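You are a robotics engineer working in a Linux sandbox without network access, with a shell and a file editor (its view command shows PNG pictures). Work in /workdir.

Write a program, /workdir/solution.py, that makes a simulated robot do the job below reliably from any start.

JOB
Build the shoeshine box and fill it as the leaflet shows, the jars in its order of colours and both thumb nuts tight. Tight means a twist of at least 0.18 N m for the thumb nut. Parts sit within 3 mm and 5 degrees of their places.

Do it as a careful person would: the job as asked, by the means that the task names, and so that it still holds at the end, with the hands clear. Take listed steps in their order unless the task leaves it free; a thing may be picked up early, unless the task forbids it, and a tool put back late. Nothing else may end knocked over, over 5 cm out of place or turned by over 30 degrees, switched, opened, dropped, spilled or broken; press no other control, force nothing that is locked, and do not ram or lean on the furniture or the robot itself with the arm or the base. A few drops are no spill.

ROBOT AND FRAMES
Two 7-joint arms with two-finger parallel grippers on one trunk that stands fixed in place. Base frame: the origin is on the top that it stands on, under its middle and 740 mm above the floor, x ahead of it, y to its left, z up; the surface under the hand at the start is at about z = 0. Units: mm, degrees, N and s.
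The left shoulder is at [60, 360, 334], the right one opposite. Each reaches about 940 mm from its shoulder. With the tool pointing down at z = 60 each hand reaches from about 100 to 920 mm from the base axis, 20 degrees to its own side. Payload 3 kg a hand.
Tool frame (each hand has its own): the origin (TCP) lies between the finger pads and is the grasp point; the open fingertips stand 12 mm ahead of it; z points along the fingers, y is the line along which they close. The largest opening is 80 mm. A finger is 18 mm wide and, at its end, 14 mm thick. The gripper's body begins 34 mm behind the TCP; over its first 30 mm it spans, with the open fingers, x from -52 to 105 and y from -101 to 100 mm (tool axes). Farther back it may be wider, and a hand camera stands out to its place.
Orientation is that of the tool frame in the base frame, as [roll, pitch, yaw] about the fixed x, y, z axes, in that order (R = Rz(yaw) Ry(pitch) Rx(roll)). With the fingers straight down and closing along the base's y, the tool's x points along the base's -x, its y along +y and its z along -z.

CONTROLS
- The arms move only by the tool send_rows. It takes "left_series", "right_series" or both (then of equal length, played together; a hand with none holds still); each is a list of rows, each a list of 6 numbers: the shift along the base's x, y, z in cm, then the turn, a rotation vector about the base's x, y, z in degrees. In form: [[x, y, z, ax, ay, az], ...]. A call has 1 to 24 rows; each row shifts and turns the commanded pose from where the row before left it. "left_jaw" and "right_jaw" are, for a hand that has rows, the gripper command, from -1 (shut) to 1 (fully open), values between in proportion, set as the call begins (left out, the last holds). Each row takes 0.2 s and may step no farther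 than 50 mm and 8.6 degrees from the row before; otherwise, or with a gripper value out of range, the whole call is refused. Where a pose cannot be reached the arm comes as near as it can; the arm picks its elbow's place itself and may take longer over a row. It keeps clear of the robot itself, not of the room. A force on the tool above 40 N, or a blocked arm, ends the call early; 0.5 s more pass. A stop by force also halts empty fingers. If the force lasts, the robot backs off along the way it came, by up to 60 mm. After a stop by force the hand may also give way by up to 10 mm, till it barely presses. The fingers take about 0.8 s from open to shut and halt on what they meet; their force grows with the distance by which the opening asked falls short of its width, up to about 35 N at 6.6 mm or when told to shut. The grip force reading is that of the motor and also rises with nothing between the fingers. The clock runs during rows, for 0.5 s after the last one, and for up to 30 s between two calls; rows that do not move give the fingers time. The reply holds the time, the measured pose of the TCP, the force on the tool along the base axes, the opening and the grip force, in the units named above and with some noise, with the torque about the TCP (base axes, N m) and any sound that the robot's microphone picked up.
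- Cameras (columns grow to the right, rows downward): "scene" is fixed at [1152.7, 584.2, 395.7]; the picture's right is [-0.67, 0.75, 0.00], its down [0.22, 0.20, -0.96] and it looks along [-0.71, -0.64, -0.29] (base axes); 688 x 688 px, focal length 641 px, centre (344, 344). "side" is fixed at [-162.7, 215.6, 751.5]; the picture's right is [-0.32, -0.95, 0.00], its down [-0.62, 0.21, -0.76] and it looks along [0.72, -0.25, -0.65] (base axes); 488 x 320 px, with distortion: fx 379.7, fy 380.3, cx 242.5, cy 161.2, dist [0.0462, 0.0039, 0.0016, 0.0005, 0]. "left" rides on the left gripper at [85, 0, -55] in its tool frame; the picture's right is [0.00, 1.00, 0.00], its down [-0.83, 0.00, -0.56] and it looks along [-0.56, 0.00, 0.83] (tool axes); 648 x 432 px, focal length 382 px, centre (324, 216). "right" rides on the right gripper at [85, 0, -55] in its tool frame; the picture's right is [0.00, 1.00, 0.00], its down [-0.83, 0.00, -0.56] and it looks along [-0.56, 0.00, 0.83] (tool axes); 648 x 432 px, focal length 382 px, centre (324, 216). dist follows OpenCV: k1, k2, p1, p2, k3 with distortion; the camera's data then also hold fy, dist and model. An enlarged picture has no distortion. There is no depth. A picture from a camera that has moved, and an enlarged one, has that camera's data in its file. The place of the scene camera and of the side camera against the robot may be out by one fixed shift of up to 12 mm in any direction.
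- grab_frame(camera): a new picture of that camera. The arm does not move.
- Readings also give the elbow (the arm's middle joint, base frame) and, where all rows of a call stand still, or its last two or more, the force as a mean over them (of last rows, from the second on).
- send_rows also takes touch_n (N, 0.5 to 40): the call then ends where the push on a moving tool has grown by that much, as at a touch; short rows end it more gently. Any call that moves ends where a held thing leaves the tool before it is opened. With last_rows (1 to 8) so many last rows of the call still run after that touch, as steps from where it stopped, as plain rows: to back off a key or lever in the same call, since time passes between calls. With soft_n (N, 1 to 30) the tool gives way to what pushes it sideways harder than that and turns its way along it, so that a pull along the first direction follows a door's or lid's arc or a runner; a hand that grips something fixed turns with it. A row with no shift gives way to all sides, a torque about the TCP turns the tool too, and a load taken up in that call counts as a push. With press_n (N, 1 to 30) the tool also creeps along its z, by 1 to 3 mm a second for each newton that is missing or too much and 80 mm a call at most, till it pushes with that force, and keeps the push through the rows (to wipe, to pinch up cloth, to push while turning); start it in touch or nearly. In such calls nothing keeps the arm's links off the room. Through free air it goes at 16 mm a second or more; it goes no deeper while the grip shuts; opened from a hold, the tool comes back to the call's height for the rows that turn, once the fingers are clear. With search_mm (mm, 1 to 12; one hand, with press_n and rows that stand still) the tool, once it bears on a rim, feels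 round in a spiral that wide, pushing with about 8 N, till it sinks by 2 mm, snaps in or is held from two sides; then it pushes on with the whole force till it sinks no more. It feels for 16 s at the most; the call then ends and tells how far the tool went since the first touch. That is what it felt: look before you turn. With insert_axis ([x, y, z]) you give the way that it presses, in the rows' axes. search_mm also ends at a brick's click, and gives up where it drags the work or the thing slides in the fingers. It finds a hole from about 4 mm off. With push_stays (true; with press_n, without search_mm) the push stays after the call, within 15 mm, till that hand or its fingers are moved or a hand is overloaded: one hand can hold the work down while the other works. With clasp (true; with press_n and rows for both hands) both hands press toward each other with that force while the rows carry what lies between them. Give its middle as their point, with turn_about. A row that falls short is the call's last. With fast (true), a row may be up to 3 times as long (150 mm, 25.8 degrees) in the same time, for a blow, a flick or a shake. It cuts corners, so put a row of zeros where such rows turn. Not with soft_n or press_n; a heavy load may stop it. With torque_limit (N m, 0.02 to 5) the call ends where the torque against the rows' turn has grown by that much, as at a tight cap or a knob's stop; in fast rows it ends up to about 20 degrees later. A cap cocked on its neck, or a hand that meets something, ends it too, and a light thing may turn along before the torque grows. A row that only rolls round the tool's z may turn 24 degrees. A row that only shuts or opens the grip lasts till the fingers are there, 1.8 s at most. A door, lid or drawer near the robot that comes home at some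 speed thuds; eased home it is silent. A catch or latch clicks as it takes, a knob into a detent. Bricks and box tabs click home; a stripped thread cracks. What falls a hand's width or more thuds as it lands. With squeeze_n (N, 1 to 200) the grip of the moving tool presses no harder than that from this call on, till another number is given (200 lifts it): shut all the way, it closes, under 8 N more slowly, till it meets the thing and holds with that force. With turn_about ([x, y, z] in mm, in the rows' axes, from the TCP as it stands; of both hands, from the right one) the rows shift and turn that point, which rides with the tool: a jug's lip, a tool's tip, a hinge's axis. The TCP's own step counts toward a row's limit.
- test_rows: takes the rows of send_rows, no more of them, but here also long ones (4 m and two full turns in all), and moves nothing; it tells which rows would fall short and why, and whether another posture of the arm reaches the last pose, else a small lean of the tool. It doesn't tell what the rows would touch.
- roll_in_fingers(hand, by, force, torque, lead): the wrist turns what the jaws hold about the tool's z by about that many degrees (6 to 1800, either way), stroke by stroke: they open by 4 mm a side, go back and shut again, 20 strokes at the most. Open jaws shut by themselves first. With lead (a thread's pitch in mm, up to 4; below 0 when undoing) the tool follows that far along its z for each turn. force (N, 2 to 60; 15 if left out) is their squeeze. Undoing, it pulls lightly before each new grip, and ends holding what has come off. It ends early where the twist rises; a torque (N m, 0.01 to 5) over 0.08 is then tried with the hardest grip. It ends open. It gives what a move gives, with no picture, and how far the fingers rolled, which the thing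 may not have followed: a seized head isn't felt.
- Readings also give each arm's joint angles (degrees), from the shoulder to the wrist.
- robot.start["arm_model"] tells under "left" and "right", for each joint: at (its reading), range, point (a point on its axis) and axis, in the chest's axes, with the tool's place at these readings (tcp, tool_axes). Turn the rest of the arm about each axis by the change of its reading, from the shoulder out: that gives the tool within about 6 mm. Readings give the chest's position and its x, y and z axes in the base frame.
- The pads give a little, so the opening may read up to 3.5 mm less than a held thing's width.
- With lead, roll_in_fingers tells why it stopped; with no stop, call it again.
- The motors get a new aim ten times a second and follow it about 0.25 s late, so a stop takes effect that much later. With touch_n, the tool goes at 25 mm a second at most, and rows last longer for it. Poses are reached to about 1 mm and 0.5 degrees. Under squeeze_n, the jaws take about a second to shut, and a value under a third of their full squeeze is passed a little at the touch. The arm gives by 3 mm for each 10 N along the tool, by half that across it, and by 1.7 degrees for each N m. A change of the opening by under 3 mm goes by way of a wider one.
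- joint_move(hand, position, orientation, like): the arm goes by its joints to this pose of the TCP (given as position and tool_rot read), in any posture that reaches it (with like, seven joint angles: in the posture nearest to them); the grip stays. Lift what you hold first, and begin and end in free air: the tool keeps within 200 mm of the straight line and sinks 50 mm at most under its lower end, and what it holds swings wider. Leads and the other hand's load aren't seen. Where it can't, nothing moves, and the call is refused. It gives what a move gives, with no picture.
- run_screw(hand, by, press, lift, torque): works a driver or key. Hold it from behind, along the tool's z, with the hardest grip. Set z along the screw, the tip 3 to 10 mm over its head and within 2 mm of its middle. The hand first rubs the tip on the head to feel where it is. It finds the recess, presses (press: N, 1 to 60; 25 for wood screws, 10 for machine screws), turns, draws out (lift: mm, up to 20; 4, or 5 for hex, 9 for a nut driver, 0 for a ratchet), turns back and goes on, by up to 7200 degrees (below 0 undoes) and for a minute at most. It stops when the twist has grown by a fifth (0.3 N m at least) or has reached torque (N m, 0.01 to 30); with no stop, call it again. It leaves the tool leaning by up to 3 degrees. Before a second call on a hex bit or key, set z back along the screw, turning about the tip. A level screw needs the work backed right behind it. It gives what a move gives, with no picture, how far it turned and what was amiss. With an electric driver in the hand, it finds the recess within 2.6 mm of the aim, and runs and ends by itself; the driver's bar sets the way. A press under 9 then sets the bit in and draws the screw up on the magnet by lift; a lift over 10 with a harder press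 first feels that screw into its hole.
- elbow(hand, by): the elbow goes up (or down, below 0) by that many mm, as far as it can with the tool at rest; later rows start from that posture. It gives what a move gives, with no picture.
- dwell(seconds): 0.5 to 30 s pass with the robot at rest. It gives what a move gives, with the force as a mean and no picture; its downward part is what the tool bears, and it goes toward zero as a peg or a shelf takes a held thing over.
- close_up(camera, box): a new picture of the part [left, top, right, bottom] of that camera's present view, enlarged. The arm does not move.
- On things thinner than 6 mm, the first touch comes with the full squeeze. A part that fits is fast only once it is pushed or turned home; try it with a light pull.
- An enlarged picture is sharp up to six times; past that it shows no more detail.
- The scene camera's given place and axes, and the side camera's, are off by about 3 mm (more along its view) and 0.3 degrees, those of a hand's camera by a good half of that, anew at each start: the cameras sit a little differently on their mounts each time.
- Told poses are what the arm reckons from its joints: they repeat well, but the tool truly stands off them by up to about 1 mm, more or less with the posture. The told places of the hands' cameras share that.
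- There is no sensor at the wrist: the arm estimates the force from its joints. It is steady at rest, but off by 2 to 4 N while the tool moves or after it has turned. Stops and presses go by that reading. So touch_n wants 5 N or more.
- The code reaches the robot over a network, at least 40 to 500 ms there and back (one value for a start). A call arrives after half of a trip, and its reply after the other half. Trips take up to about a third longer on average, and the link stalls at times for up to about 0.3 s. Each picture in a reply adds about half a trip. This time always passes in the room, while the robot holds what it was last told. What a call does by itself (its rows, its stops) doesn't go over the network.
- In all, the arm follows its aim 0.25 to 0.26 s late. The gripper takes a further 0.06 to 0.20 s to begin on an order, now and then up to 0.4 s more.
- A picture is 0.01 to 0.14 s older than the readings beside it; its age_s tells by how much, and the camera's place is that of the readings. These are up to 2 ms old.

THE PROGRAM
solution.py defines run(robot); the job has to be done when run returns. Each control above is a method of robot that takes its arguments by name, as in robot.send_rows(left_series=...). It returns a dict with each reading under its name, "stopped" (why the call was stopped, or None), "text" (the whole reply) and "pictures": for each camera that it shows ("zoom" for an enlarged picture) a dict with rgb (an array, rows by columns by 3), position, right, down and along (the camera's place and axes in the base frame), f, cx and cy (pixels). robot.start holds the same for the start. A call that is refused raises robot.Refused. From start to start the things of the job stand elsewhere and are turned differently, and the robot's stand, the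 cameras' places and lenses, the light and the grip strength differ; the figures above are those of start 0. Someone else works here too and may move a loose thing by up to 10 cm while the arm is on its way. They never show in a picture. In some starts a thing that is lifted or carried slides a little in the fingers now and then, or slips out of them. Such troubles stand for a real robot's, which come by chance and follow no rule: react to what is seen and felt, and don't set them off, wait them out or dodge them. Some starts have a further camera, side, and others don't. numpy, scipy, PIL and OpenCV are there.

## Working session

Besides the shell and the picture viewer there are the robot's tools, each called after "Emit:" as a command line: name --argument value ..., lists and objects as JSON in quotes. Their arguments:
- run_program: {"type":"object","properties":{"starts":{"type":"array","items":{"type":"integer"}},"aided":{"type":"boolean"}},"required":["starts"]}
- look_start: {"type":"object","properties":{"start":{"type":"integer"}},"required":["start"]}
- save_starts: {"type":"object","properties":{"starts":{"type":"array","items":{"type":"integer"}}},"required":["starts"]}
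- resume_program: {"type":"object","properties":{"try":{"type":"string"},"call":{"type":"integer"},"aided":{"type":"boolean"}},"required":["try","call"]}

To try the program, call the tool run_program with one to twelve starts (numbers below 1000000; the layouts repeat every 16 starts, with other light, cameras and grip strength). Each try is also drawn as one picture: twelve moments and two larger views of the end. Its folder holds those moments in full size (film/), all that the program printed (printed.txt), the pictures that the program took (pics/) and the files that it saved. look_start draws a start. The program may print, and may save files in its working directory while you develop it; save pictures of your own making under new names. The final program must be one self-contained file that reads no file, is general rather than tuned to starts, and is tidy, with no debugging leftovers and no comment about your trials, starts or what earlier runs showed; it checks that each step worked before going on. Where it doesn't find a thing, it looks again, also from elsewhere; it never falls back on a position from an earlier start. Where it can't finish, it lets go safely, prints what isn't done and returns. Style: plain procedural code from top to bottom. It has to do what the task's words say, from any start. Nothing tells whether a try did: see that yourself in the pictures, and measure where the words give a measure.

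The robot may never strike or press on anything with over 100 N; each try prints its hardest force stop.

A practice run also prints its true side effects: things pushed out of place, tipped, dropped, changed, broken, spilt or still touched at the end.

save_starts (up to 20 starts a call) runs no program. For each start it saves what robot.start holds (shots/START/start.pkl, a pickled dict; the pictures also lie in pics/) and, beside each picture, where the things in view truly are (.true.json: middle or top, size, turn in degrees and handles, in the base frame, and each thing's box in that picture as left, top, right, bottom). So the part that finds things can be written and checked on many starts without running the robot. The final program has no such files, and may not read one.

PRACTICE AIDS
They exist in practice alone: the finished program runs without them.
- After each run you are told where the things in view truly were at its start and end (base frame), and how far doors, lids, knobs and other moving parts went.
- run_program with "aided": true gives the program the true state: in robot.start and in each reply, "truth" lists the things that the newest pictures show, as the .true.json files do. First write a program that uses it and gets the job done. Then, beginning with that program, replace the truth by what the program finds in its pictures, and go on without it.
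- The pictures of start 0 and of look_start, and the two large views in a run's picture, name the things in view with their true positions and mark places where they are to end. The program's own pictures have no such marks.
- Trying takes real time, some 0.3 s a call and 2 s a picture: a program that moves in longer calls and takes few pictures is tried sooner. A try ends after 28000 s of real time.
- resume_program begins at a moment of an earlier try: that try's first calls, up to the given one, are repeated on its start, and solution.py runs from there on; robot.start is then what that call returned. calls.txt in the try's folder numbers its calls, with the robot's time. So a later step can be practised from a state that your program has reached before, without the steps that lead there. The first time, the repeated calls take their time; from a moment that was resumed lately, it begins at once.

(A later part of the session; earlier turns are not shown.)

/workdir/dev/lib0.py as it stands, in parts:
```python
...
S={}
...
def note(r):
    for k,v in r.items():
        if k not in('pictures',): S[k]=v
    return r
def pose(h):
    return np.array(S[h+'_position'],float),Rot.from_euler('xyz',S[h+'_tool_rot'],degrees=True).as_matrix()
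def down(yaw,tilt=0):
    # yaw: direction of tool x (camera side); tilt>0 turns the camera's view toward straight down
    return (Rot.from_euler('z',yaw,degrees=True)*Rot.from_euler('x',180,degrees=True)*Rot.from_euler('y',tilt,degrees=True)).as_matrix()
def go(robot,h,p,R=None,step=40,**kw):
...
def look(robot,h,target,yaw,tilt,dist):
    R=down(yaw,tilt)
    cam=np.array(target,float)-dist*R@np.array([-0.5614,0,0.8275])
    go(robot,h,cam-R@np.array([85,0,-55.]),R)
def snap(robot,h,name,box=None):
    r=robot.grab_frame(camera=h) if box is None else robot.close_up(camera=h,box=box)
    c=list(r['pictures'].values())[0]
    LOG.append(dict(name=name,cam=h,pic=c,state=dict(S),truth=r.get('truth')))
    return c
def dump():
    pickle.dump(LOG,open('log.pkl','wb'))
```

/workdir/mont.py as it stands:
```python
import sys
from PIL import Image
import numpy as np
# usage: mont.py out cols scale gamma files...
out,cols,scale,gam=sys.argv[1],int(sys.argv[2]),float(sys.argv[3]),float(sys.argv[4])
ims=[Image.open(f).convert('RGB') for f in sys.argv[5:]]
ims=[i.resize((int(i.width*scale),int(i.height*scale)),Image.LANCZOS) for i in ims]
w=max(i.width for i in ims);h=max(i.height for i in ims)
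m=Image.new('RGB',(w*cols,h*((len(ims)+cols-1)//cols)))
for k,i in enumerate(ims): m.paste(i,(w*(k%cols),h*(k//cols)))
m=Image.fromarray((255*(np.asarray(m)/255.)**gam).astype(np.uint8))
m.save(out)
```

Emit:
run_program --starts '[5]' --aided true

```text
start 5: the program ran to its end; ended at 58 s after 45 calls; force stops 0; side effects: none; picture: runs/004_start5/film.png
truly, at the start (base frame, mm): shine box frame middle [500.0, -93.0, 81.0], turned 90.0 degrees; side panel middle [500.0, -403.0, 34.0], turned 90.0 degrees; end panel middle [412.0, -403.0, 70.0], turned 90.0 degrees; dauber middle [385.0, 272.0, 61.0], turned -90.0 degrees; side panel middle [456.0, -403.0, 34.0], turned 90.0 degrees; end panel middle [368.0, -403.0, 70.0], turned 90.0 degrees; dauber middle [385.0, 327.0, 61.0], turned -90.0 degrees; jar holder middle [637.0, 217.0, 17.0], turned 90.0 degrees; brush holder middle [551.0, 217.0, 17.0], turned 90.0 degrees; black shoe cream jar middle [468.0, 217.0, 33.0], turned -90.0 degrees; red shoe cream jar middle [468.0, 302.0, 33.0], turned -90.0 degrees; blue shoe cream jar middle [468.0, 132.0, 33.0], turned -90.0 degrees; buffing brush middle [385.0, 157.0, 29.0], turned 90.0 degrees; top bar middle [560.0, -403.0, 23.0], turned 90.0 degrees; footrest middle [637.0, -448.0, 28.0], turned 90.0 degrees; thumb nut middle [637.0, -341.0, 16.0], turned -90.0 degrees
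truly, at the end (base frame, mm): shine box frame middle [500.0, -93.0, 81.0], turned 90.0 degrees; side panel middle [500.0, -403.0, 34.0], turned 90.0 degrees; end panel middle [412.0, -403.0, 70.0], turned 90.0 degrees; dauber middle [385.0, 272.0, 61.0], turned -90.0 degrees; side panel middle [456.0, -403.0, 34.0], turned 90.0 degrees; end panel middle [368.0, -403.0, 70.0], turned 90.0 degrees; dauber middle [385.0, 327.0, 61.0], turned -90.0 degrees; jar holder middle [637.0, 217.0, 17.0], turned 90.0 degrees; brush holder middle [551.0, 217.0, 17.0], turned 90.0 degrees; black shoe cream jar middle [468.0, 217.0, 33.0], turned -90.0 degrees; red shoe cream jar middle [468.0, 302.0, 33.0], turned -90.0 degrees; blue shoe cream jar middle [468.0, 132.0, 33.0], turned -90.0 degrees; buffing brush middle [385.0, 157.0, 29.0], turned 90.0 degrees; top bar middle [560.0, -403.0, 23.0], turned 90.0 degrees; footrest middle [637.0, -448.0, 28.0], turned 90.0 degrees; thumb nut middle [637.0, -341.0, 16.0], turned -90.0 degrees
149.9, 330.1] [180.0, 0.0, 180.0] [0.0, 0.2, 0.6]
zero [500.2, -149.9, 330.1] [180.0, 0.0, 180.0] [0.1, 0.1, 0.5]
0.03 [500.2, -149.9, 330.1] [180.0, 0.0, 180.0] [0.2, -0.1, 0.4]
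0.03 [500.2, -149.9, 330.1] [180.0, 0.0, 180.0] [0.1, 0.0, 0.3]
0.03 [501.1, -150.4, 330.2] [180.0, 0.0, 180.0] [0.1, -0.1, 0.2]
0.03 [501.0, -150.3, 330.2] [180.0, 0.0, 180.0] [0.0, -0.2, 0.5]
-0.03 [501.0, -150.3, 330.2] [180.0, 0.0, 180.0] [-0.1, -0.1, 0.4]
-0.03 [501.0, -150.3, 330.2] [180.0, 0.0, 180.0] [-0.1, 0.1, 0.5]
-0.03 [500.1, -149.9, 330.0] [180.0, 0.0, 180.0] [0.0, 0.1, 0.7]
-0.03 [500.2, -149.9, 330.0] [180.0, 0.0, 180.0] [0.2, -0.1, 0.8]
0.1 [501.0, -150.5, 329.8] [180.0, 0.0, 180.0] [-0.3, -0.2, 0.7]
-0.1 [499.9, -150.1, 330.0] [180.0, 0.0, 180.0] [0.2, -0.2, 0.8]
right err [ 0.  -0.1  0.1] [0. 0. 0.] F [-0.1, -0.3, 1.1] w 79.9 t 16.0
right err [ 0.  -0.1  0.1] [0. 0. 0.] F [0.1, -0.2, 1.2] w 79.9 t 16.9
right err [ 0.  -0.1  0.1] [0. 0. 0.] F [-0.2, 0.1, 0.9] w 79.9 t 17.8
real 15.27435564994812
right err [-0.04  0.3  -0.06] [-0.08  0.1   0.06] F [0.0, -0.5, 0.4] w 79.9 t 19.6
[15.0, 20.6, 10.6, 88.9, 10.7, 101.8, 25.3]
right err [-0.14  0.2  -0.5 ] [ 0.1 -0.2  0.1] F [-0.2, -0.3, 0.8] w 79.9 t 21.6
[22.1, -25.2, 18.8, 147.3, 9.4, 56.8, 34.0]
right err [ 0.2   0.06 -0.1 ] [-0.  -0.1 -0.1] F [3.1, -3.7, 2.1] w 79.9 t 25.6
[24.4, -13.7, -8.0, 137.8, -2.3, 55.7, -72.0]
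right err [-0.6   0.56 -0.46] [-0.2   0.25 -0.27] F [4.7, -3.1, 3.1] w 79.9 t 27.8
[35.2, 12.2, 9.5, 101.9, -25.2, 92.0, -39.9]
right err [ 0.95 -0.8   1.51] [-0.09  0.   -0.17] F [-0.1, -0.1, 0.2] w 79.9 t 31.3
[27.9, -0.6, 1.6, 116.2, 9.7, 82.2, 26.8]
right err [-0.07 -0.04 -0.6 ] [-0.13  0.18 -0.1 ] F [-3.1, 0.8, -1.0] w 79.9 t 36.8
[-62.6, -49.1, 88.9, 110.0, 50.5, 78.0, 91.4]
right err [-0.21 -0.05 -0.06] [ 0.4  -0.52  0.21] F [-4.8, 2.5, -1.9] w 79.9 t 38.9
[-59.0, -28.2, 67.4, 129.7, 62.2, 78.3, 61.4]
real 39.135764360427856
right err [-0.44 -0.11 -0.29] [-0.03  0.19 -0.27] F [-4.1, 2.9, -1.3] w 79.9 t 41.0
right err [ 1.2   0.3  -0.45] [ 0.  -0.3  0.2] F [-0.7, -0.3, 0.2] w 79.9 t 44.4
right err [0.09 0.   0.15] [ 0.  -0.5  0. ] F [-0.2, -0.6, 1.2] w 79.9 t 46.9
right err [0.2 0.7 0.7] [ 0.   0.6 -0.1] F [0.5, -1.0, 0.3] w 79.9 t 48.6
left err [0.24 1.1  0.15] [ 0.08 -0.1   0.04] F [-0.3, 0.3, -0.3] w 79.9 t 51.5
left err [-0.64 -0.8  -0.4 ] [-0.1 -0.   0.1] F [0.7, 1.6, 0.5] w 79.9 t 54.4
left err [ 0.8  -0.39  0.46] [ 0.    0.3  -0.05] F [1.7, 1.0, 0.8] w 79.9 t 57.9
real 61.033952474594116
```

```bash
cd /workdir; ls runs/004_start5/ ; python3 mont.py pics/a.png 3 0.8 0.8 $(ls runs/004_start5/pics/0*_{right,left}.png | grep -v 000_ | sort)
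```

```text
calls.txt
film
film.png
log.pkl
pics
printed.txt
solution.py
```

View /workdir/pics/a.png

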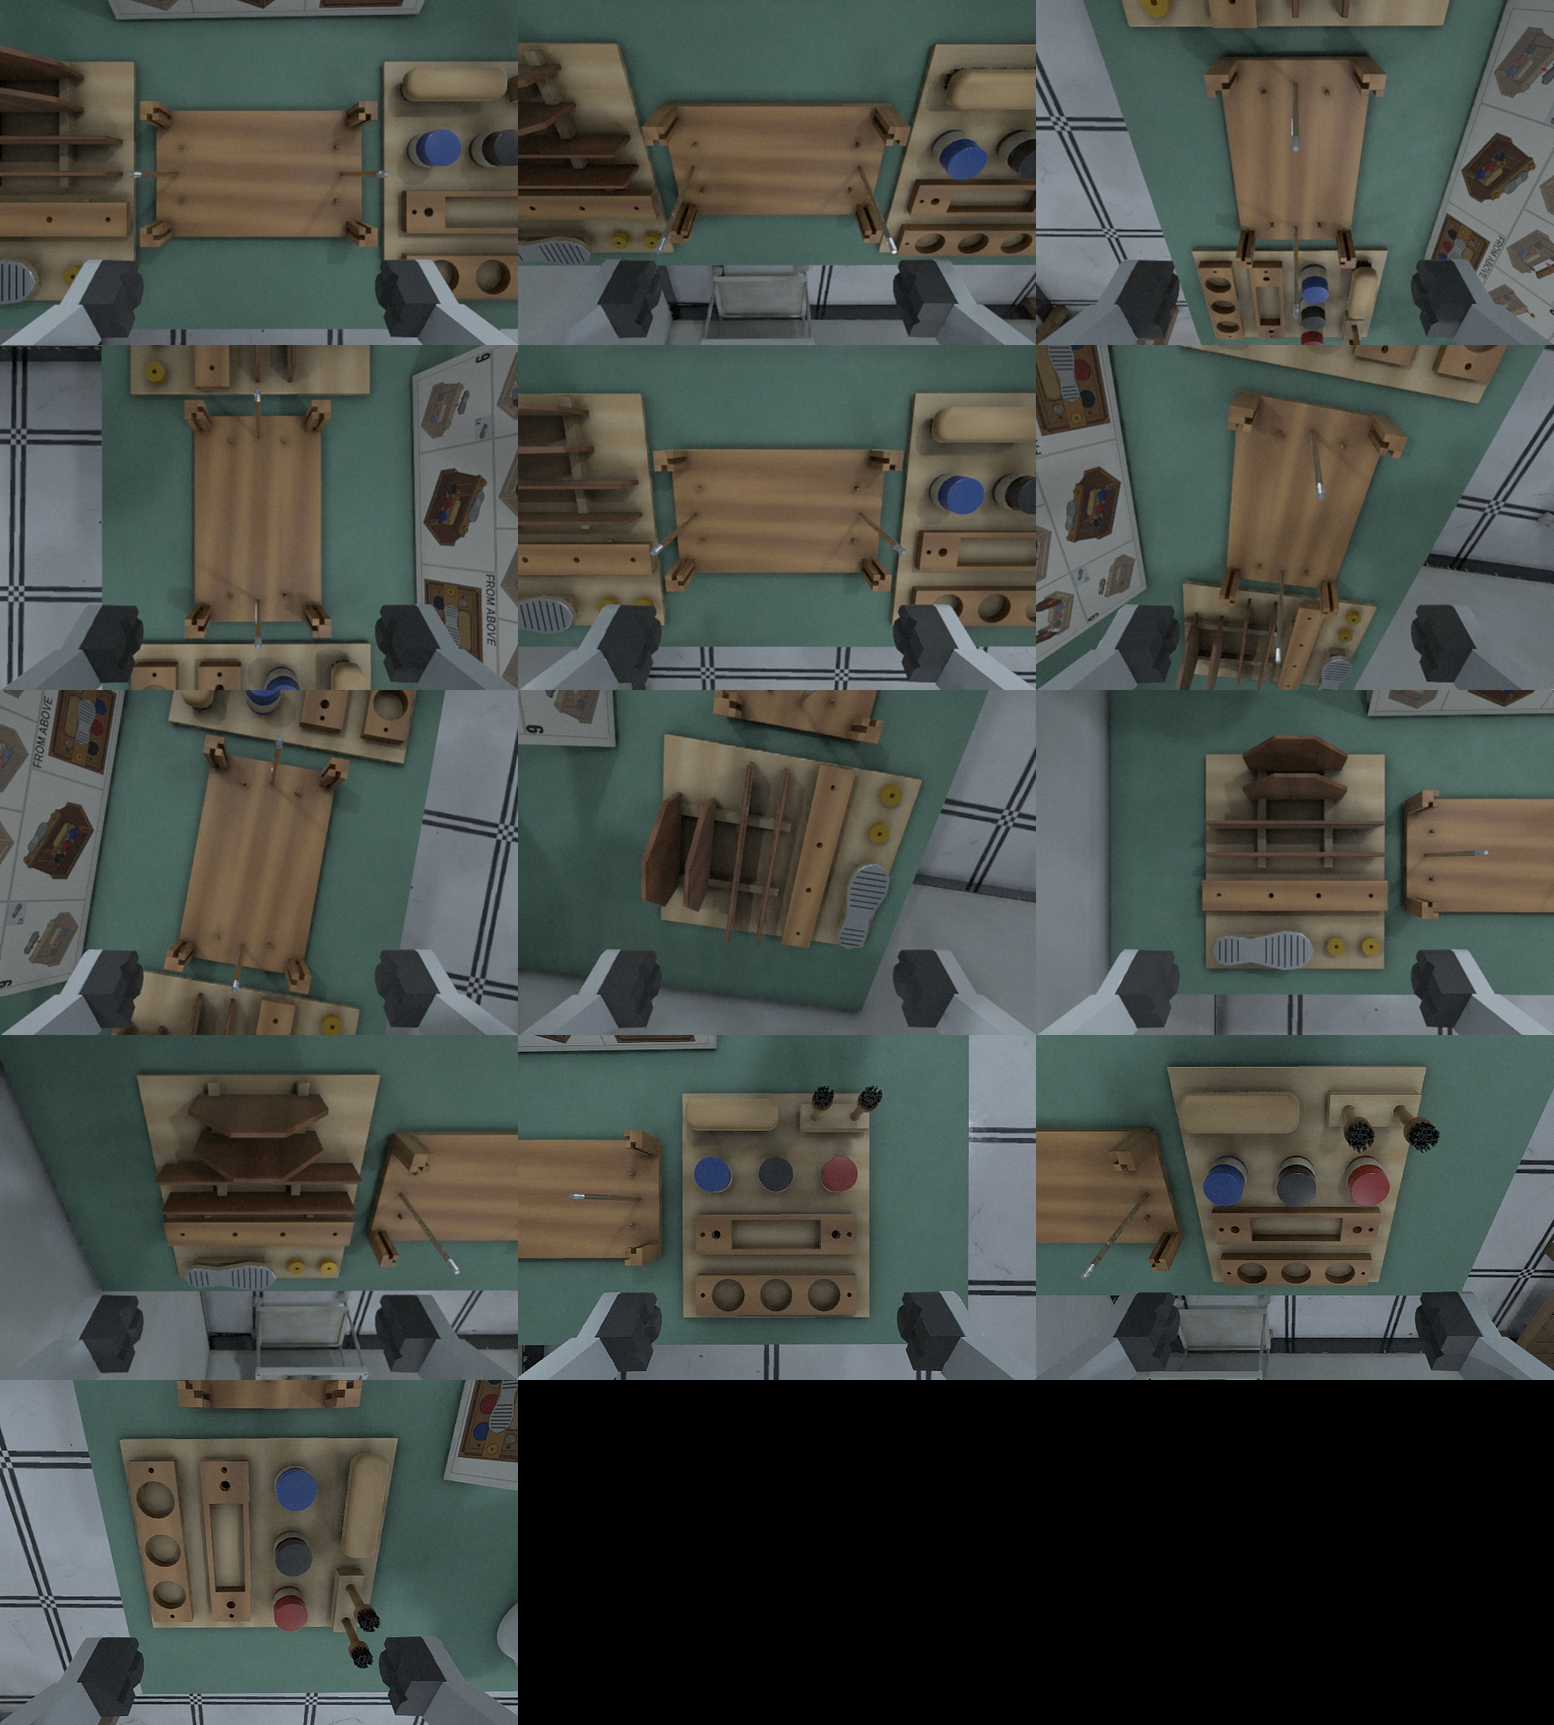

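```bash
cd /workdir; cat >> dev/lib0.py <<'E'
def proj(c,p):
    d=np.array(p,float)-c['position']
    return np.array([c['cx']+c['f']*d@c['right']/(d@c['along']),c['cy']+c['f']*d@c['down']/(d@c['along'])])
def zoom(robot,h,name,p,half):
    q,R=pose(h)
    c=dict(position=q+R@[85,0,-55],right=R@[0,1,0],down=R@[-.8275,0,-.5614],along=R@[-.5614,0,.8275],f=robot.start['pictures'][h]['f'],cx=324,cy=216)
    u=proj(c,p); g=c['f']*half/((np.array(p)-c['position'])@c['along'])
    g=int(max(g,36)//2*2)
    u=np.clip(u,[1.5*g,g],[648-1.5*g,432-g]).astype(int)
    return snap(robot,h,name,[int(v) for v in[u[0]-1.5*g,u[1]-g,u[0]+1.5*g,u[1]+g]])
E
cat > dev/e2.py <<'E'
def run(robot):
    note(robot.start)
    go(robot,'left',[450,450,380],down(180))
    h='right'
    go(robot,h,[500,-150,330],down(180))
    look(robot,h,[500,-93,0],180,34.15,380); snap(robot,h,'frame')
    zoom(robot,h,'frameA',[500,-93,10],120)
    for n,p in dict(post=[575,-222,60],post2=[425,36,60],dow=[540,-195,10],dow2=[460,-195,10],rod=[500,-203,100]).items(): zoom(robot,h,n,p,35)
    look(robot,h,[575,-222,0],180,34.15,340); zoom(robot,h,'postT',[570,-215,60],20); zoom(robot,h,'dowT',[540,-195,10],20)
    look(robot,h,[500,-200,50],180,-10,370); snap(robot,h,'frameO'); zoom(robot,h,'postO',[560,-210,30],35); zoom(robot,h,'rodO',[500,-205,150],20)
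    look(robot,h,[600,-403,0],180,34.15,300); snap(robot,h,'rb')
    for n,p,g in [('bar',[590,-403,29],100),('barend',[560,-320,29],40),('foot',[637,-448,44],55),('nut',[637,-315,23],32)]: zoom(robot,h,n,p,g)
    look(robot,h,[440,-403,0],180,34.15,380); snap(robot,h,'rb2'); zoom(robot,h,'rack',[440,-403,20],110)
    look(robot,h,[440,-403,50],90,-10,370); snap(robot,h,'rb3'); zoom(robot,h,'rackO',[440,-403,50],90)
    go(robot,'right',[450,-400,380],down(180))
    h='left'
    look(robot,h,[594,217,0],180,34.15,300); snap(robot,h,'lb')
    for n,p,g in [('hold',[594,217,25],82),('jh',[637,290,25],32),('bh',[551,290,25],32)]: zoom(robot,h,n,p,g)
    look(robot,h,[430,217,0],180,34.15,380); snap(robot,h,'lb2'); zoom(robot,h,'stuff',[425,217,40],95)
    go(robot,'left',[420,560,480],down(180))
    c=snap(robot,'scene','scene')
    for n,p,g in [('s_foot',[637,-400,25],90),('s_daub',[385,290,60],70),('s_jar',[430,150,30],70),('s_end',[400,-403,70],110),('s_frame',[520,0,80],100)]:
        u=proj(c,p); g=c['f']*g/np.linalg.norm(c['position']-p)
        snap(robot,'scene',n,[int(v) for v in [u[0]-g,u[1]-g,u[0]+g,u[1]+g]])
    dump()
E
cat dev/lib0.py dev/e2.py > solution.py
cat > dev/meas.py <<'E'
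import pickle,numpy as np,cv2
from PIL import Image
def load(run): return {e['name']:e for e in pickle.load(open(f'/workdir/runs/{run}/log.pkl','rb'))}
def proj(c,p):
    d=np.array(p,float)-c['position']; z=d@c['along']
    return np.stack([c['cx']+c['f']*(d@c['right'])/z,c['cy']+c['f']*(d@c['down'])/z],-1)
def ortho(c,o,hu,hv,s,U=(0,1,0),V=(1,0,0),grid=5,gam=0.7,lab=(0,0)):
    u=np.arange(-hu*s,hu*s)/s;v=np.arange(-hv*s,hv*s)/s
    P=np.array(o,float)+u[None,:,None]*np.array(U)+v[:,None,None]*np.array(V)
    q=(proj(c,P)-0.5).astype(np.float32)
    im=cv2.remap(c['rgb'],q[...,0],q[...,1],cv2.INTER_CUBIC)
    im=(255*(im/255.)**gam).astype(np.uint8)
    ov=im.copy()
    for g in range(-400,400,grid):
        x=int(round((g-lab[0]+hu)*s));y=int(round((g-lab[1]+hv)*s))
        cv2.line(ov,(x,0),(x,9999),(0,255,255),1);cv2.line(ov,(0,y),(9999,y),(0,255,255),1)
    im=cv2.addWeighted(im,.8,ov,.2,0)
    for g in range(-400,400,grid*2):
        x=int(round((g-lab[0]+hu)*s));y=int(round((g-lab[1]+hv)*s))
        cv2.putText(im,str(g),(x+1,10),0,.35,(255,255,0));cv2.putText(im,str(g),(0,y-1),0,.35,(255,255,0))
    return im
def save(ims,cols,out='/workdir/pics/a.png'):
    w=max(i.shape[1] for i in ims);h=max(i.shape[0] for i in ims)
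    m=Image.new('RGB',(w*cols,h*((len(ims)+cols-1)//cols)))
    for k,i in enumerate(ims): m.paste(Image.fromarray(i),(w*(k%cols),h*(k//cols)))
    m.save(out)
def gam(im,g=0.7): return (255*(im/255.)**g).astype(np.uint8)
E
```

```text
(no output)
```

Emit:
run_program --starts '[5]' --aided true

```text
start 5: the program ran to its end; ended at 38 s after 45 calls; force stops 0; side effects: none; picture: runs/005_start5/film.png
truly, at the start (base frame, mm): shine box frame middle [500.0, -93.0, 81.0], turned 90.0 degrees; side panel middle [500.0, -403.0, 34.0], turned 90.0 degrees; end panel middle [412.0, -403.0, 70.0], turned 90.0 degrees; dauber middle [385.0, 272.0, 61.0], turned -90.0 degrees; side panel middle [456.0, -403.0, 34.0], turned 90.0 degrees; end panel middle [368.0, -403.0, 70.0], turned 90.0 degrees; dauber middle [385.0, 327.0, 61.0], turned -90.0 degrees; jar holder middle [637.0, 217.0, 17.0], turned 90.0 degrees; brush holder middle [551.0, 217.0, 17.0], turned 90.0 degrees; black shoe cream jar middle [468.0, 217.0, 33.0], turned -90.0 degrees; red shoe cream jar middle [468.0, 302.0, 33.0], turned -90.0 degrees; blue shoe cream jar middle [468.0, 132.0, 33.0], turned -90.0 degrees; buffing brush middle [385.0, 157.0, 29.0], turned 90.0 degrees; top bar middle [560.0, -403.0, 23.0], turned 90.0 degrees; footrest middle [637.0, -448.0, 28.0], turned 90.0 degrees; thumb nut middle [637.0, -341.0, 16.0], turned -90.0 degrees
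truly, at the end (base frame, mm): shine box frame middle [500.0, -93.0, 81.0], turned 90.0 degrees; side panel middle [500.0, -403.0, 34.0], turned 90.0 degrees; end panel middle [412.0, -403.0, 70.0], turned 90.0 degrees; dauber middle [385.0, 272.0, 61.0], turned -90.0 degrees; side panel middle [456.0, -403.0, 34.0], turned 90.0 degrees; end panel middle [368.0, -403.0, 70.0], turned 90.0 degrees; dauber middle [385.0, 327.0, 61.0], turned -90.0 degrees; jar holder middle [637.0, 217.0, 17.0], turned 90.0 degrees; brush holder middle [551.0, 217.0, 17.0], turned 90.0 degrees; black shoe cream jar middle [468.0, 217.0, 33.0], turned -90.0 degrees; red shoe cream jar middle [468.0, 302.0, 33.0], turned -90.0 degrees; blue shoe cream jar middle [468.0, 132.0, 33.0], turned -90.0 degrees; buffing brush middle [385.0, 157.0, 29.0], turned 90.0 degrees; top bar middle [560.0, -403.0, 23.0], turned 90.0 degrees; footrest middle [637.0, -448.0, 28.0], turned 90.0 degrees; thumb nut middle [637.0, -341.0, 16.0], turned -90.0 degrees
left err [-0.4  0.2 -0.2] [-0.1 -0.1 -0.1] F [-0.9, 1.1, 0.5] w 79.9 t 1.7
right err [-0.2  0.4  0.2] [0. 0. 0.] F [0.5, -0.2, 0.8] w 79.9 t 2.9
right err [-0.14 -0.3   0.45] [-0.17  0.05  0.11] F [0.4, -2.0, 0.1] w 79.9 t 4.7
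right err [ 0.46 -0.2  -0.66] [-0.    0.15  0.1 ] F [-0.8, -0.5, 0.9] w 79.9 t 8.6
right err [ 0.07  0.4  -0.15] [ 0.3  -0.5   0.15] F [1.1, 0.7, 2.3] w 79.9 t 11.6
right err [ 0.45 -0.3  -0.06] [-0.08  0.25 -0.34] F [-0.8, -0.3, 0.4] w 79.9 t 15.4
right err [-0.74  0.9  -0.15] [-0.17  0.05  0.11] F [0.1, -0.7, 0.3] w 79.9 t 19.0
right err [0.   0.03 0.25] [ 0.1   0.2  -0.03] F [-3.2, 2.4, -1.1] w 79.9 t 23.0
right err [-0.4  0.1 -1. ] [ 0.1 -0.2  0.3] F [0.4, 0.1, 0.6] w 79.9 t 26.8
left err [-0.05 -0.9   0.64] [ 0.33 -0.05 -0.02] F [-1.8, -0.8, 1.2] w 79.9 t 29.3
left err [-0.04  0.7   0.25] [-0.25 -0.15  0.07] F [1.3, 1.3, 2.9] w 79.9 t 32.4
left err [0.4 0.1 0.2] [-0.1  0.2  0. ] F [0.9, 0.8, -1.5] w 79.9 t 36.0
```

```bash
cd /workdir/dev; python3 -c "
from meas import *
L=load('005_start5')
save([gam(L[n]['pic']['rgb']) for n in ['frameA','postT','postO','rodO','bar','nut','rackO','hold']],2)
save([gam(L[n]['pic']['rgb']) for n in ['s_foot','s_daub','s_jar','s_frame']],2,'/workdir/pics/b.png')
"
```

```text
(no output)
```

View /workdir/pics/a.png

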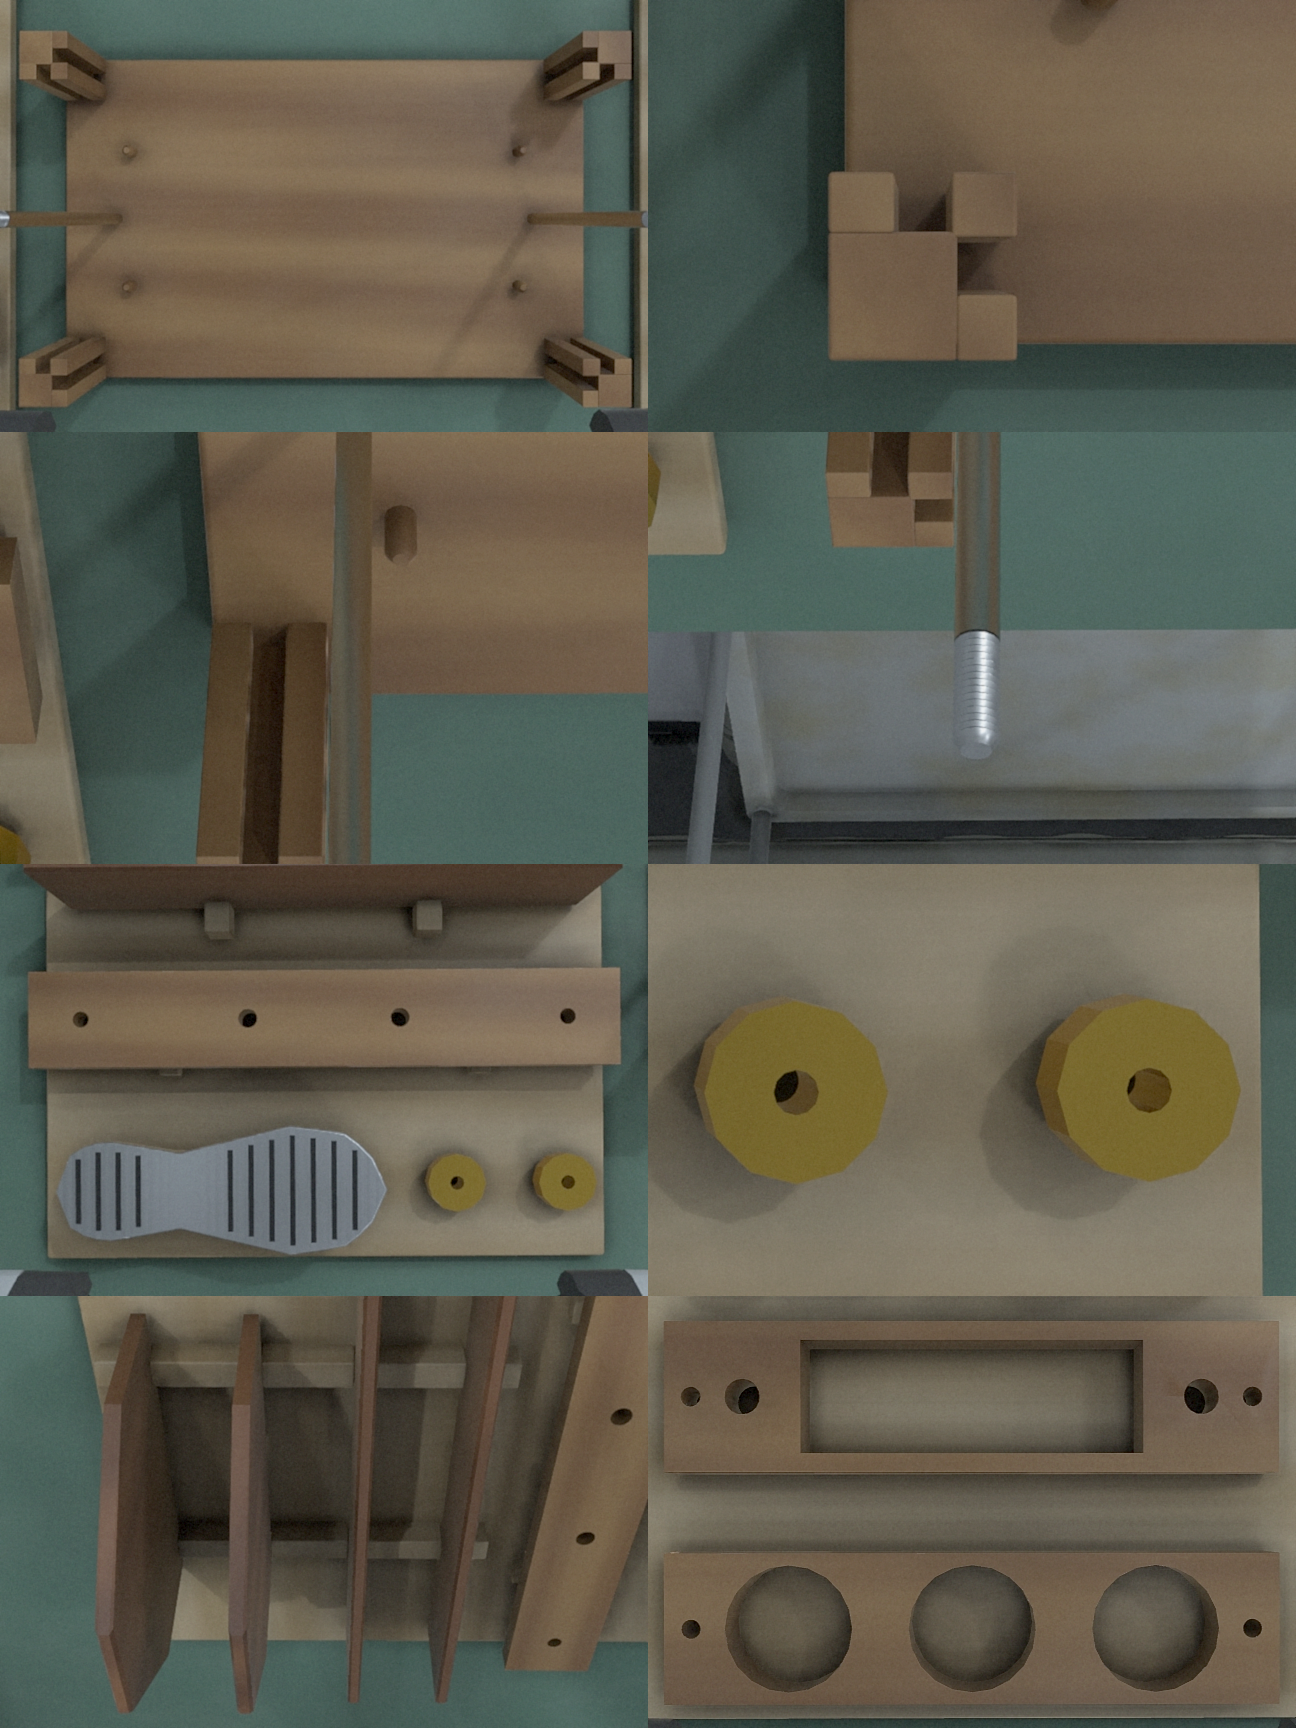

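View /workdir/pics/b.png

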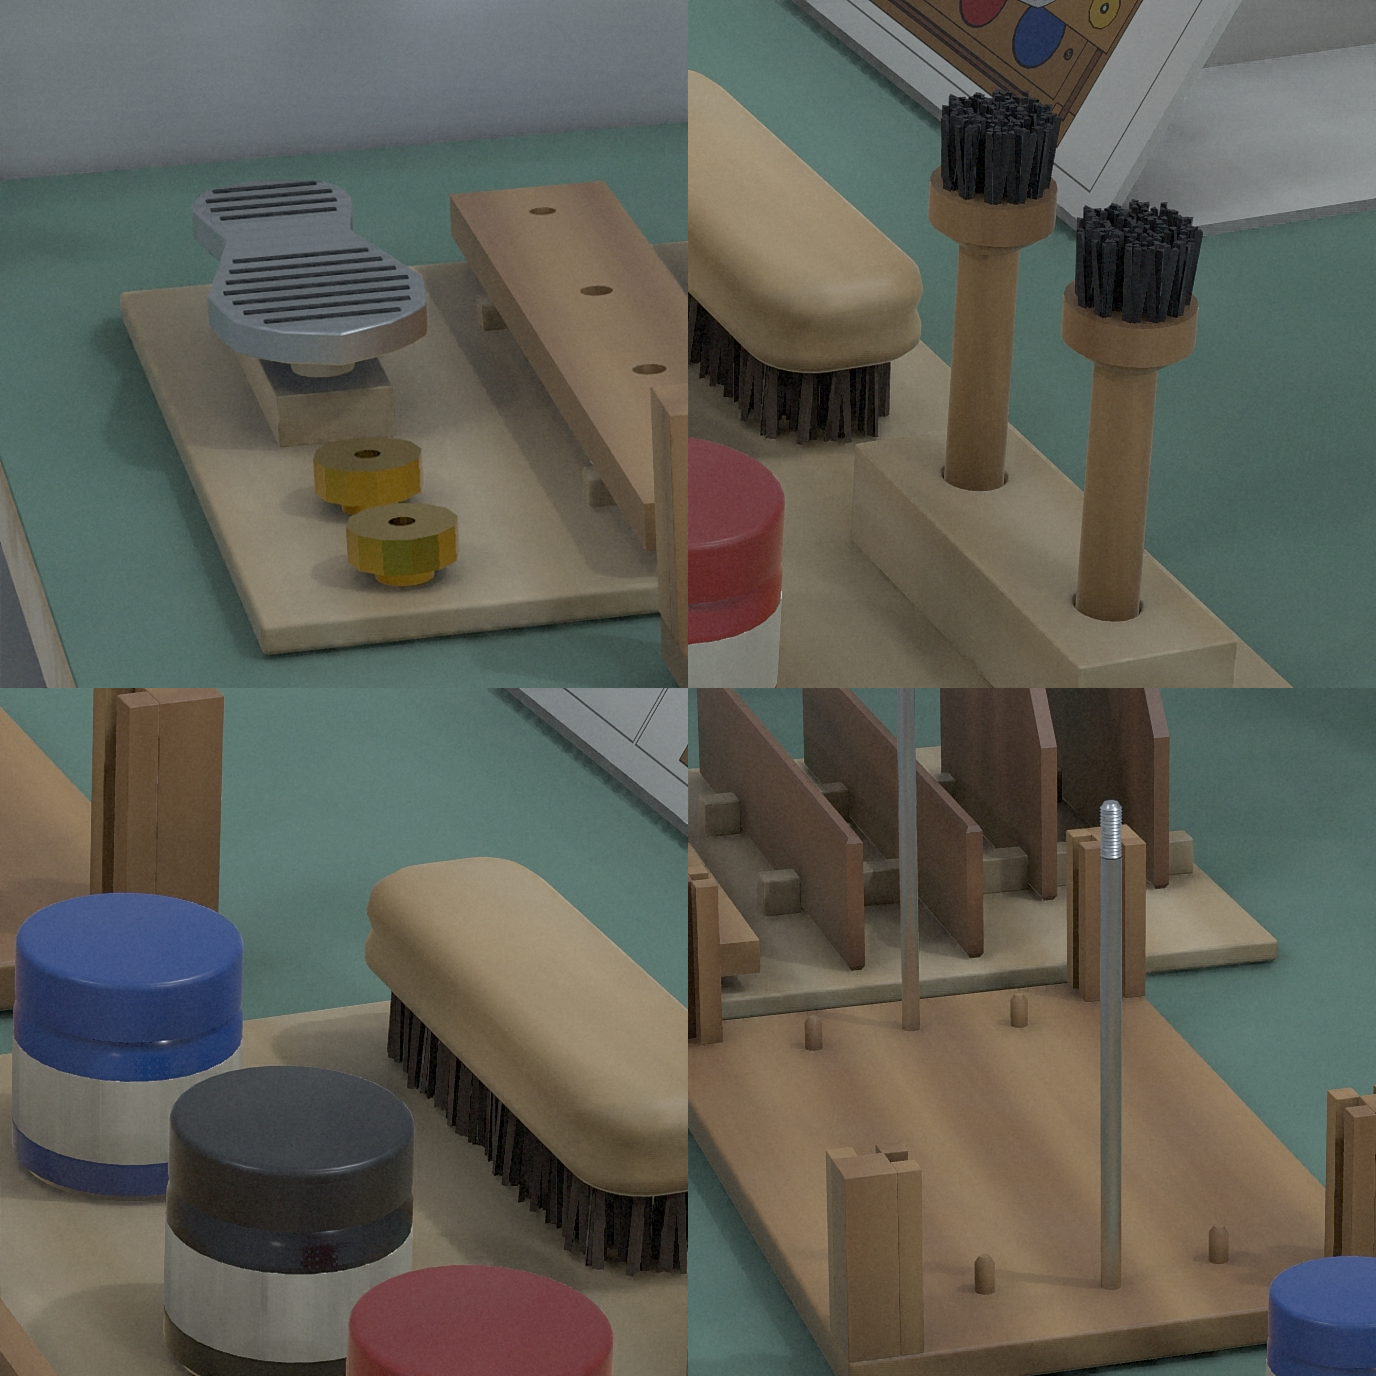

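```bash
cd /workdir; cat > dev/e3.py <<'E'
def run(robot):
    note(robot.start)
    go(robot,'left',[520,520,150],down(180,25))
    go(robot,'right',[520,-93,260],down(180,25))
    for j in (1,0,-.75):
        note(robot.send_rows(left_series=[[0]*6]*5,right_series=[[0]*6]*5,left_jaw=j,right_jaw=j))
        print(S['left_gripper_width'],S['right_gripper_width'],S['left_finger_force'],S['time_s'])
        for h in ('left','right'):
            snap(robot,h,f'{h}{j}')
            w=int((j+1)*20*3.8)
            snap(robot,h,f'{h}{j}a',[324-w-150,300,324-w+48,432])
            snap(robot,h,f'{h}{j}b',[324+w-48,300,324+w+150,432])
    if abs(robot.start['pictures']['scene']['position'][0]-842)<1:
        go(robot,'left',[520,400,330],down(180,0),left_jaw=1)
        go(robot,'right',[520,-150,330],down(180,0),right_jaw=0)
        look(robot,'left',[520,-150,385],90,-55.85,450); snap(robot,'left','hy'); zoom(robot,'left','hyz',[500,-150,400],100); zoom(robot,'left','hyf',[520,-150,340],30)
        go(robot,'right',[520,-150,330],down(270,0)); zoom(robot,'left','hxz',[520,-150,400],100); zoom(robot,'left','hxf',[520,-150,340],30)
        go(robot,'right',[520,-150,330],down(90,0)); zoom(robot,'left','hx2z',[520,-150,400],100)
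    dump()
E
cat dev/lib0.py dev/e3.py > solution.py
```

```text
(no output)
```

Emit:
run_program --starts '[5,0,4,10]'

```text
start 5: the program ran to its end; ended at 34 s after 34 calls; force stops 0; side effects: sb leaflet is still touched; picture: runs/006_start5/film.png
truly, at the start (base frame, mm): shine box frame middle [500.0, -93.0, 81.0], turned 90.0 degrees; side panel middle [500.0, -403.0, 34.0], turned 90.0 degrees; end panel middle [412.0, -403.0, 70.0], turned 90.0 degrees; dauber middle [385.0, 272.0, 61.0], turned -90.0 degrees; side panel middle [456.0, -403.0, 34.0], turned 90.0 degrees; end panel middle [368.0, -403.0, 70.0], turned 90.0 degrees; dauber middle [385.0, 327.0, 61.0], turned -90.0 degrees; jar holder middle [637.0, 217.0, 17.0], turned 90.0 degrees; brush holder middle [551.0, 217.0, 17.0], turned 90.0 degrees; black shoe cream jar middle [468.0, 217.0, 33.0], turned -90.0 degrees; red shoe cream jar middle [468.0, 302.0, 33.0], turned -90.0 degrees; blue shoe cream jar middle [468.0, 132.0, 33.0], turned -90.0 degrees; buffing brush middle [385.0, 157.0, 29.0], turned 90.0 degrees; top bar middle [560.0, -403.0, 23.0], turned 90.0 degrees; footrest middle [637.0, -448.0, 28.0], turned 90.0 degrees; thumb nut middle [637.0, -341.0, 16.0], turned -90.0 degrees
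truly, at the end (base frame, mm): shine box frame middle [500.0, -93.0, 81.0], turned 90.0 degrees; side panel middle [500.0, -403.0, 34.0], turned 90.0 degrees; end panel middle [412.0, -403.0, 70.0], turned 90.0 degrees; dauber middle [385.0, 272.0, 61.0], turned -90.0 degrees; side panel middle [456.0, -403.0, 34.0], turned 90.0 degrees; end panel middle [368.0, -403.0, 70.0], turned 90.0 degrees; dauber middle [385.0, 327.0, 61.0], turned -90.0 degrees; jar holder middle [637.0, 217.0, 17.0], turned 90.0 degrees; brush holder middle [551.0, 217.0, 17.0], turned 90.0 degrees; black shoe cream jar middle [468.0, 217.0, 33.0], turned -90.0 degrees; red shoe cream jar middle [468.0, 302.0, 33.0], turned -90.0 degrees; blue shoe cream jar middle [468.0, 132.0, 33.0], turned -90.0 degrees; buffing brush middle [385.0, 157.0, 29.0], turned 90.0 degrees; top bar middle [560.0, -403.0, 23.0], turned 90.0 degrees; footrest middle [637.0, -448.0, 28.0], turned 90.0 degrees; thumb nut middle [637.0, -341.0, 16.0], turned -90.0 degrees
left err [-0.3  0.6  0.2] [-0.09 -0.1   0.04] F [-1.4, 0.0, 1.1] w 79.9 t 1.9
right err [-0.3 -0.1 -0.5] [-0.09  0.2  -0.16] F [-0.4, -0.3, 0.1] w 79.9 t 3.4
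79.9 79.9 0.1 5.1
40.1 40.1 0.0 9.3
9.9 9.9 0.0 13.5
left err [-1.1 -0.7  0.3] [0.1 0.1 0.1] F [0.0, 0.2, -0.6] w 79.6 t 17.5
right err [-0.2 -0.3 -1. ] [ 0.2 -0.1  0.2] F [-0.2, 0.2, 0.6] w 40.1 t 19.1
left err [0.6  0.05 1.16] [-0.15 -0.22  0.03] F [2.7, 1.9, -1.4] w 79.6 t 22.4
right err [0.3 0.2 0.6] [ 0.  -0.1  0.2] F [2.7, -2.6, 2.0] w 40.1 t 26.6
right err [0.1 0.3 0.8] [-0.2 -0.1 -0.3] F [1.9, -2.2, 1.9] w 40.1 t 33.2

start 0: the program ran to its end; ended at 12 s after 23 calls; force stops 0; side effects: none; picture: runs/006_start0/film.png
truly, at the start (base frame, mm): shine box frame middle [500.0, -93.0, 81.0], turned 90.0 degrees; side panel middle [500.0, -403.0, 34.0], turned 90.0 degrees; end panel middle [412.0, -403.0, 70.0], turned 90.0 degrees; dauber middle [369.0, 276.0, 61.0], turned -91.0 degrees; side panel middle [456.0, -403.0, 34.0], turned 90.0 degrees; end panel middle [368.0, -403.0, 70.0], turned 90.0 degrees; dauber middle [370.0, 331.0, 61.0], turned -91.0 degrees; jar holder middle [621.0, 217.0, 17.0], turned 89.0 degrees; brush holder middle [535.0, 219.0, 17.0], turned 89.0 degrees; black shoe cream jar middle [452.0, 220.0, 33.0], turned -91.0 degrees; red shoe cream jar middle [453.0, 305.0, 33.0], turned -91.0 degrees; blue shoe cream jar middle [450.0, 135.0, 33.0], turned -91.0 degrees; buffing brush middle [368.0, 161.0, 29.0], turned 89.0 degrees; top bar middle [560.0, -403.0, 23.0], turned 90.0 degrees; footrest middle [637.0, -448.0, 28.0], turned 90.0 degrees; thumb nut middle [637.0, -341.0, 16.0], turned -90.0 degrees
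truly, at the end (base frame, mm): shine box frame middle [500.0, -93.0, 81.0], turned 90.0 degrees; side panel middle [500.0, -403.0, 34.0], turned 90.0 degrees; end panel middle [412.0, -403.0, 70.0], turned 90.0 degrees; dauber middle [369.0, 276.0, 61.0], turned -91.0 degrees; side panel middle [456.0, -403.0, 34.0], turned 90.0 degrees; end panel middle [368.0, -403.0, 70.0], turned 90.0 degrees; dauber middle [370.0, 331.0, 61.0], turned -91.0 degrees; jar holder middle [621.0, 217.0, 17.0], turned 89.0 degrees; brush holder middle [535.0, 219.0, 17.0], turned 89.0 degrees; black shoe cream jar middle [452.0, 220.0, 33.0], turned -91.0 degrees; red shoe cream jar middle [453.0, 305.0, 33.0], turned -91.0 degrees; blue shoe cream jar middle [450.0, 135.0, 33.0], turned -91.0 degrees; buffing brush middle [368.0, 161.0, 29.0], turned 89.0 degrees; top bar middle [560.0, -403.0, 23.0], turned 90.0 degrees; footrest middle [637.0, -448.0, 28.0], turned 90.0 degrees; thumb nut middle [637.0, -341.0, 16.0], turned -90.0 degrees
left err [ 0.3  0.4 -0.1] [ 0.  -0.2  0.1] F [1.7, -0.9, 1.6] w 80.0 t 1.8
right err [-0.4  0.3 -0.5] [-0.18  0.2   0.08] F [1.8, -1.9, -1.1] w 80.0 t 3.3
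80.0 80.0 0.1 4.9
40.0 40.0 0.1 8.0
9.9 9.9 0.0 11.1

start 4: the program ran to its end; ended at 10 s after 23 calls; force stops 0; side effects: none; picture: runs/006_start4/film.png
truly, at the start (base frame, mm): shine box frame middle [478.0, -88.0, 81.0], turned 90.0 degrees; side panel middle [500.0, -403.0, 34.0], turned 90.0 degrees; end panel middle [412.0, -403.0, 70.0], turned 90.0 degrees; dauber middle [385.0, 272.0, 61.0], turned -90.0 degrees; side panel middle [456.0, -403.0, 34.0], turned 90.0 degrees; end panel middle [368.0, -403.0, 70.0], turned 90.0 degrees; dauber middle [385.0, 327.0, 61.0], turned -90.0 degrees; jar holder middle [637.0, 217.0, 17.0], turned 90.0 degrees; brush holder middle [551.0, 217.0, 17.0], turned 90.0 degrees; black shoe cream jar middle [468.0, 217.0, 33.0], turned -90.0 degrees; red shoe cream jar middle [468.0, 302.0, 33.0], turned -90.0 degrees; blue shoe cream jar middle [468.0, 132.0, 33.0], turned -90.0 degrees; buffing brush middle [385.0, 157.0, 29.0], turned 90.0 degrees; top bar middle [560.0, -403.0, 23.0], turned 90.0 degrees; footrest middle [637.0, -448.0, 28.0], turned 90.0 degrees; thumb nut middle [637.0, -341.0, 16.0], turned -90.0 degrees
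truly, at the end (base frame, mm): shine box frame middle [478.0, -88.0, 81.0], turned 90.0 degrees; side panel middle [500.0, -403.0, 34.0], turned 90.0 degrees; end panel middle [412.0, -403.0, 70.0], turned 90.0 degrees; dauber middle [385.0, 272.0, 61.0], turned -90.0 degrees; side panel middle [456.0, -403.0, 34.0], turned 90.0 degrees; end panel middle [368.0, -403.0, 70.0], turned 90.0 degrees; dauber middle [385.0, 327.0, 61.0], turned -90.0 degrees; jar holder middle [637.0, 217.0, 17.0], turned 90.0 degrees; brush holder middle [551.0, 217.0, 17.0], turned 90.0 degrees; black shoe cream jar middle [468.0, 217.0, 33.0], turned -90.0 degrees; red shoe cream jar middle [468.0, 302.0, 33.0], turned -90.0 degrees; blue shoe cream jar middle [468.0, 132.0, 33.0], turned -90.0 degrees; buffing brush middle [385.0, 157.0, 29.0], turned 90.0 degrees; top bar middle [560.0, -403.0, 23.0], turned 90.0 degrees; footrest middle [637.0, -448.0, 28.0], turned 90.0 degrees; thumb nut middle [637.0, -341.0, 16.0], turned -90.0 degrees
left err [ 0.6  0.1 -0.9] [-0.09  0.3  -0.06] F [0.9, 1.1, 0.3] w 80.0 t 1.8
right err [0.2 0.1 0.3] [-0.27 -0.1  -0.07] F [0.8, 0.5, 2.5] w 80.0 t 3.3
80.0 80.0 0.0 4.9
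40.0 40.0 0.0 7.3
9.9 9.9 0.0 9.8

start 10: the program ran to its end; ended at 19 s after 23 calls; force stops 0; side effects: none; picture: runs/006_start10/film.png
truly, at the start (base frame, mm): shine box frame middle [489.0, -89.0, 81.0], turned 90.0 degrees; side panel middle [500.0, -403.0, 34.0], turned 90.0 degrees; end panel middle [412.0, -403.0, 70.0], turned 90.0 degrees; dauber middle [383.0, 270.0, 61.0], turned -92.0 degrees; side panel middle [456.0, -403.0, 34.0], turned 90.0 degrees; end panel middle [368.0, -403.0, 70.0], turned 90.0 degrees; dauber middle [385.0, 325.0, 61.0], turned -92.0 degrees; jar holder middle [633.0, 206.0, 17.0], turned 88.0 degrees; brush holder middle [547.0, 209.0, 17.0], turned 88.0 degrees; black shoe cream jar middle [464.0, 212.0, 33.0], turned -92.0 degrees; red shoe cream jar middle [467.0, 297.0, 33.0], turned -92.0 degrees; blue shoe cream jar middle [461.0, 127.0, 33.0], turned -92.0 degrees; buffing brush middle [379.0, 155.0, 29.0], turned 88.0 degrees; top bar middle [560.0, -403.0, 23.0], turned 90.0 degrees; footrest middle [637.0, -448.0, 28.0], turned 90.0 degrees; thumb nut middle [637.0, -341.0, 16.0], turned -90.0 degrees
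truly, at the end (base frame, mm): shine box frame middle [489.0, -89.0, 81.0], turned 90.0 degrees; side panel middle [500.0, -403.0, 34.0], turned 90.0 degrees; end panel middle [412.0, -403.0, 70.0], turned 90.0 degrees; dauber middle [383.0, 270.0, 61.0], turned -92.0 degrees; side panel middle [456.0, -403.0, 34.0], turned 90.0 degrees; end panel middle [368.0, -403.0, 70.0], turned 90.0 degrees; dauber middle [385.0, 325.0, 61.0], turned -92.0 degrees; jar holder middle [633.0, 206.0, 17.0], turned 88.0 degrees; brush holder middle [547.0, 209.0, 17.0], turned 88.0 degrees; black shoe cream jar middle [464.0, 212.0, 33.0], turned -92.0 degrees; red shoe cream jar middle [467.0, 297.0, 33.0], turned -92.0 degrees; blue shoe cream jar middle [461.0, 127.0, 33.0], turned -92.0 degrees; buffing brush middle [379.0, 155.0, 29.0], turned 88.0 degrees; top bar middle [560.0, -403.0, 23.0], turned 90.0 degrees; footrest middle [637.0, -448.0, 28.0], turned 90.0 degrees; thumb nut middle [637.0, -341.0, 16.0], turned -90.0 degrees
left err [-0.6  0.   0.2] [ 0.  -0.1  0.1] F [1.7, 1.8, -0.3] w 80.0 t 2.1
right err [-0.1  0.1  0.3] [ 0.27  0.   -0.03] F [1.8, -0.5, 0.5] w 80.0 t 3.8
80.0 80.0 0.1 5.6
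40.0 40.0 0.1 10.9
9.9 9.9 0.1 16.0
```

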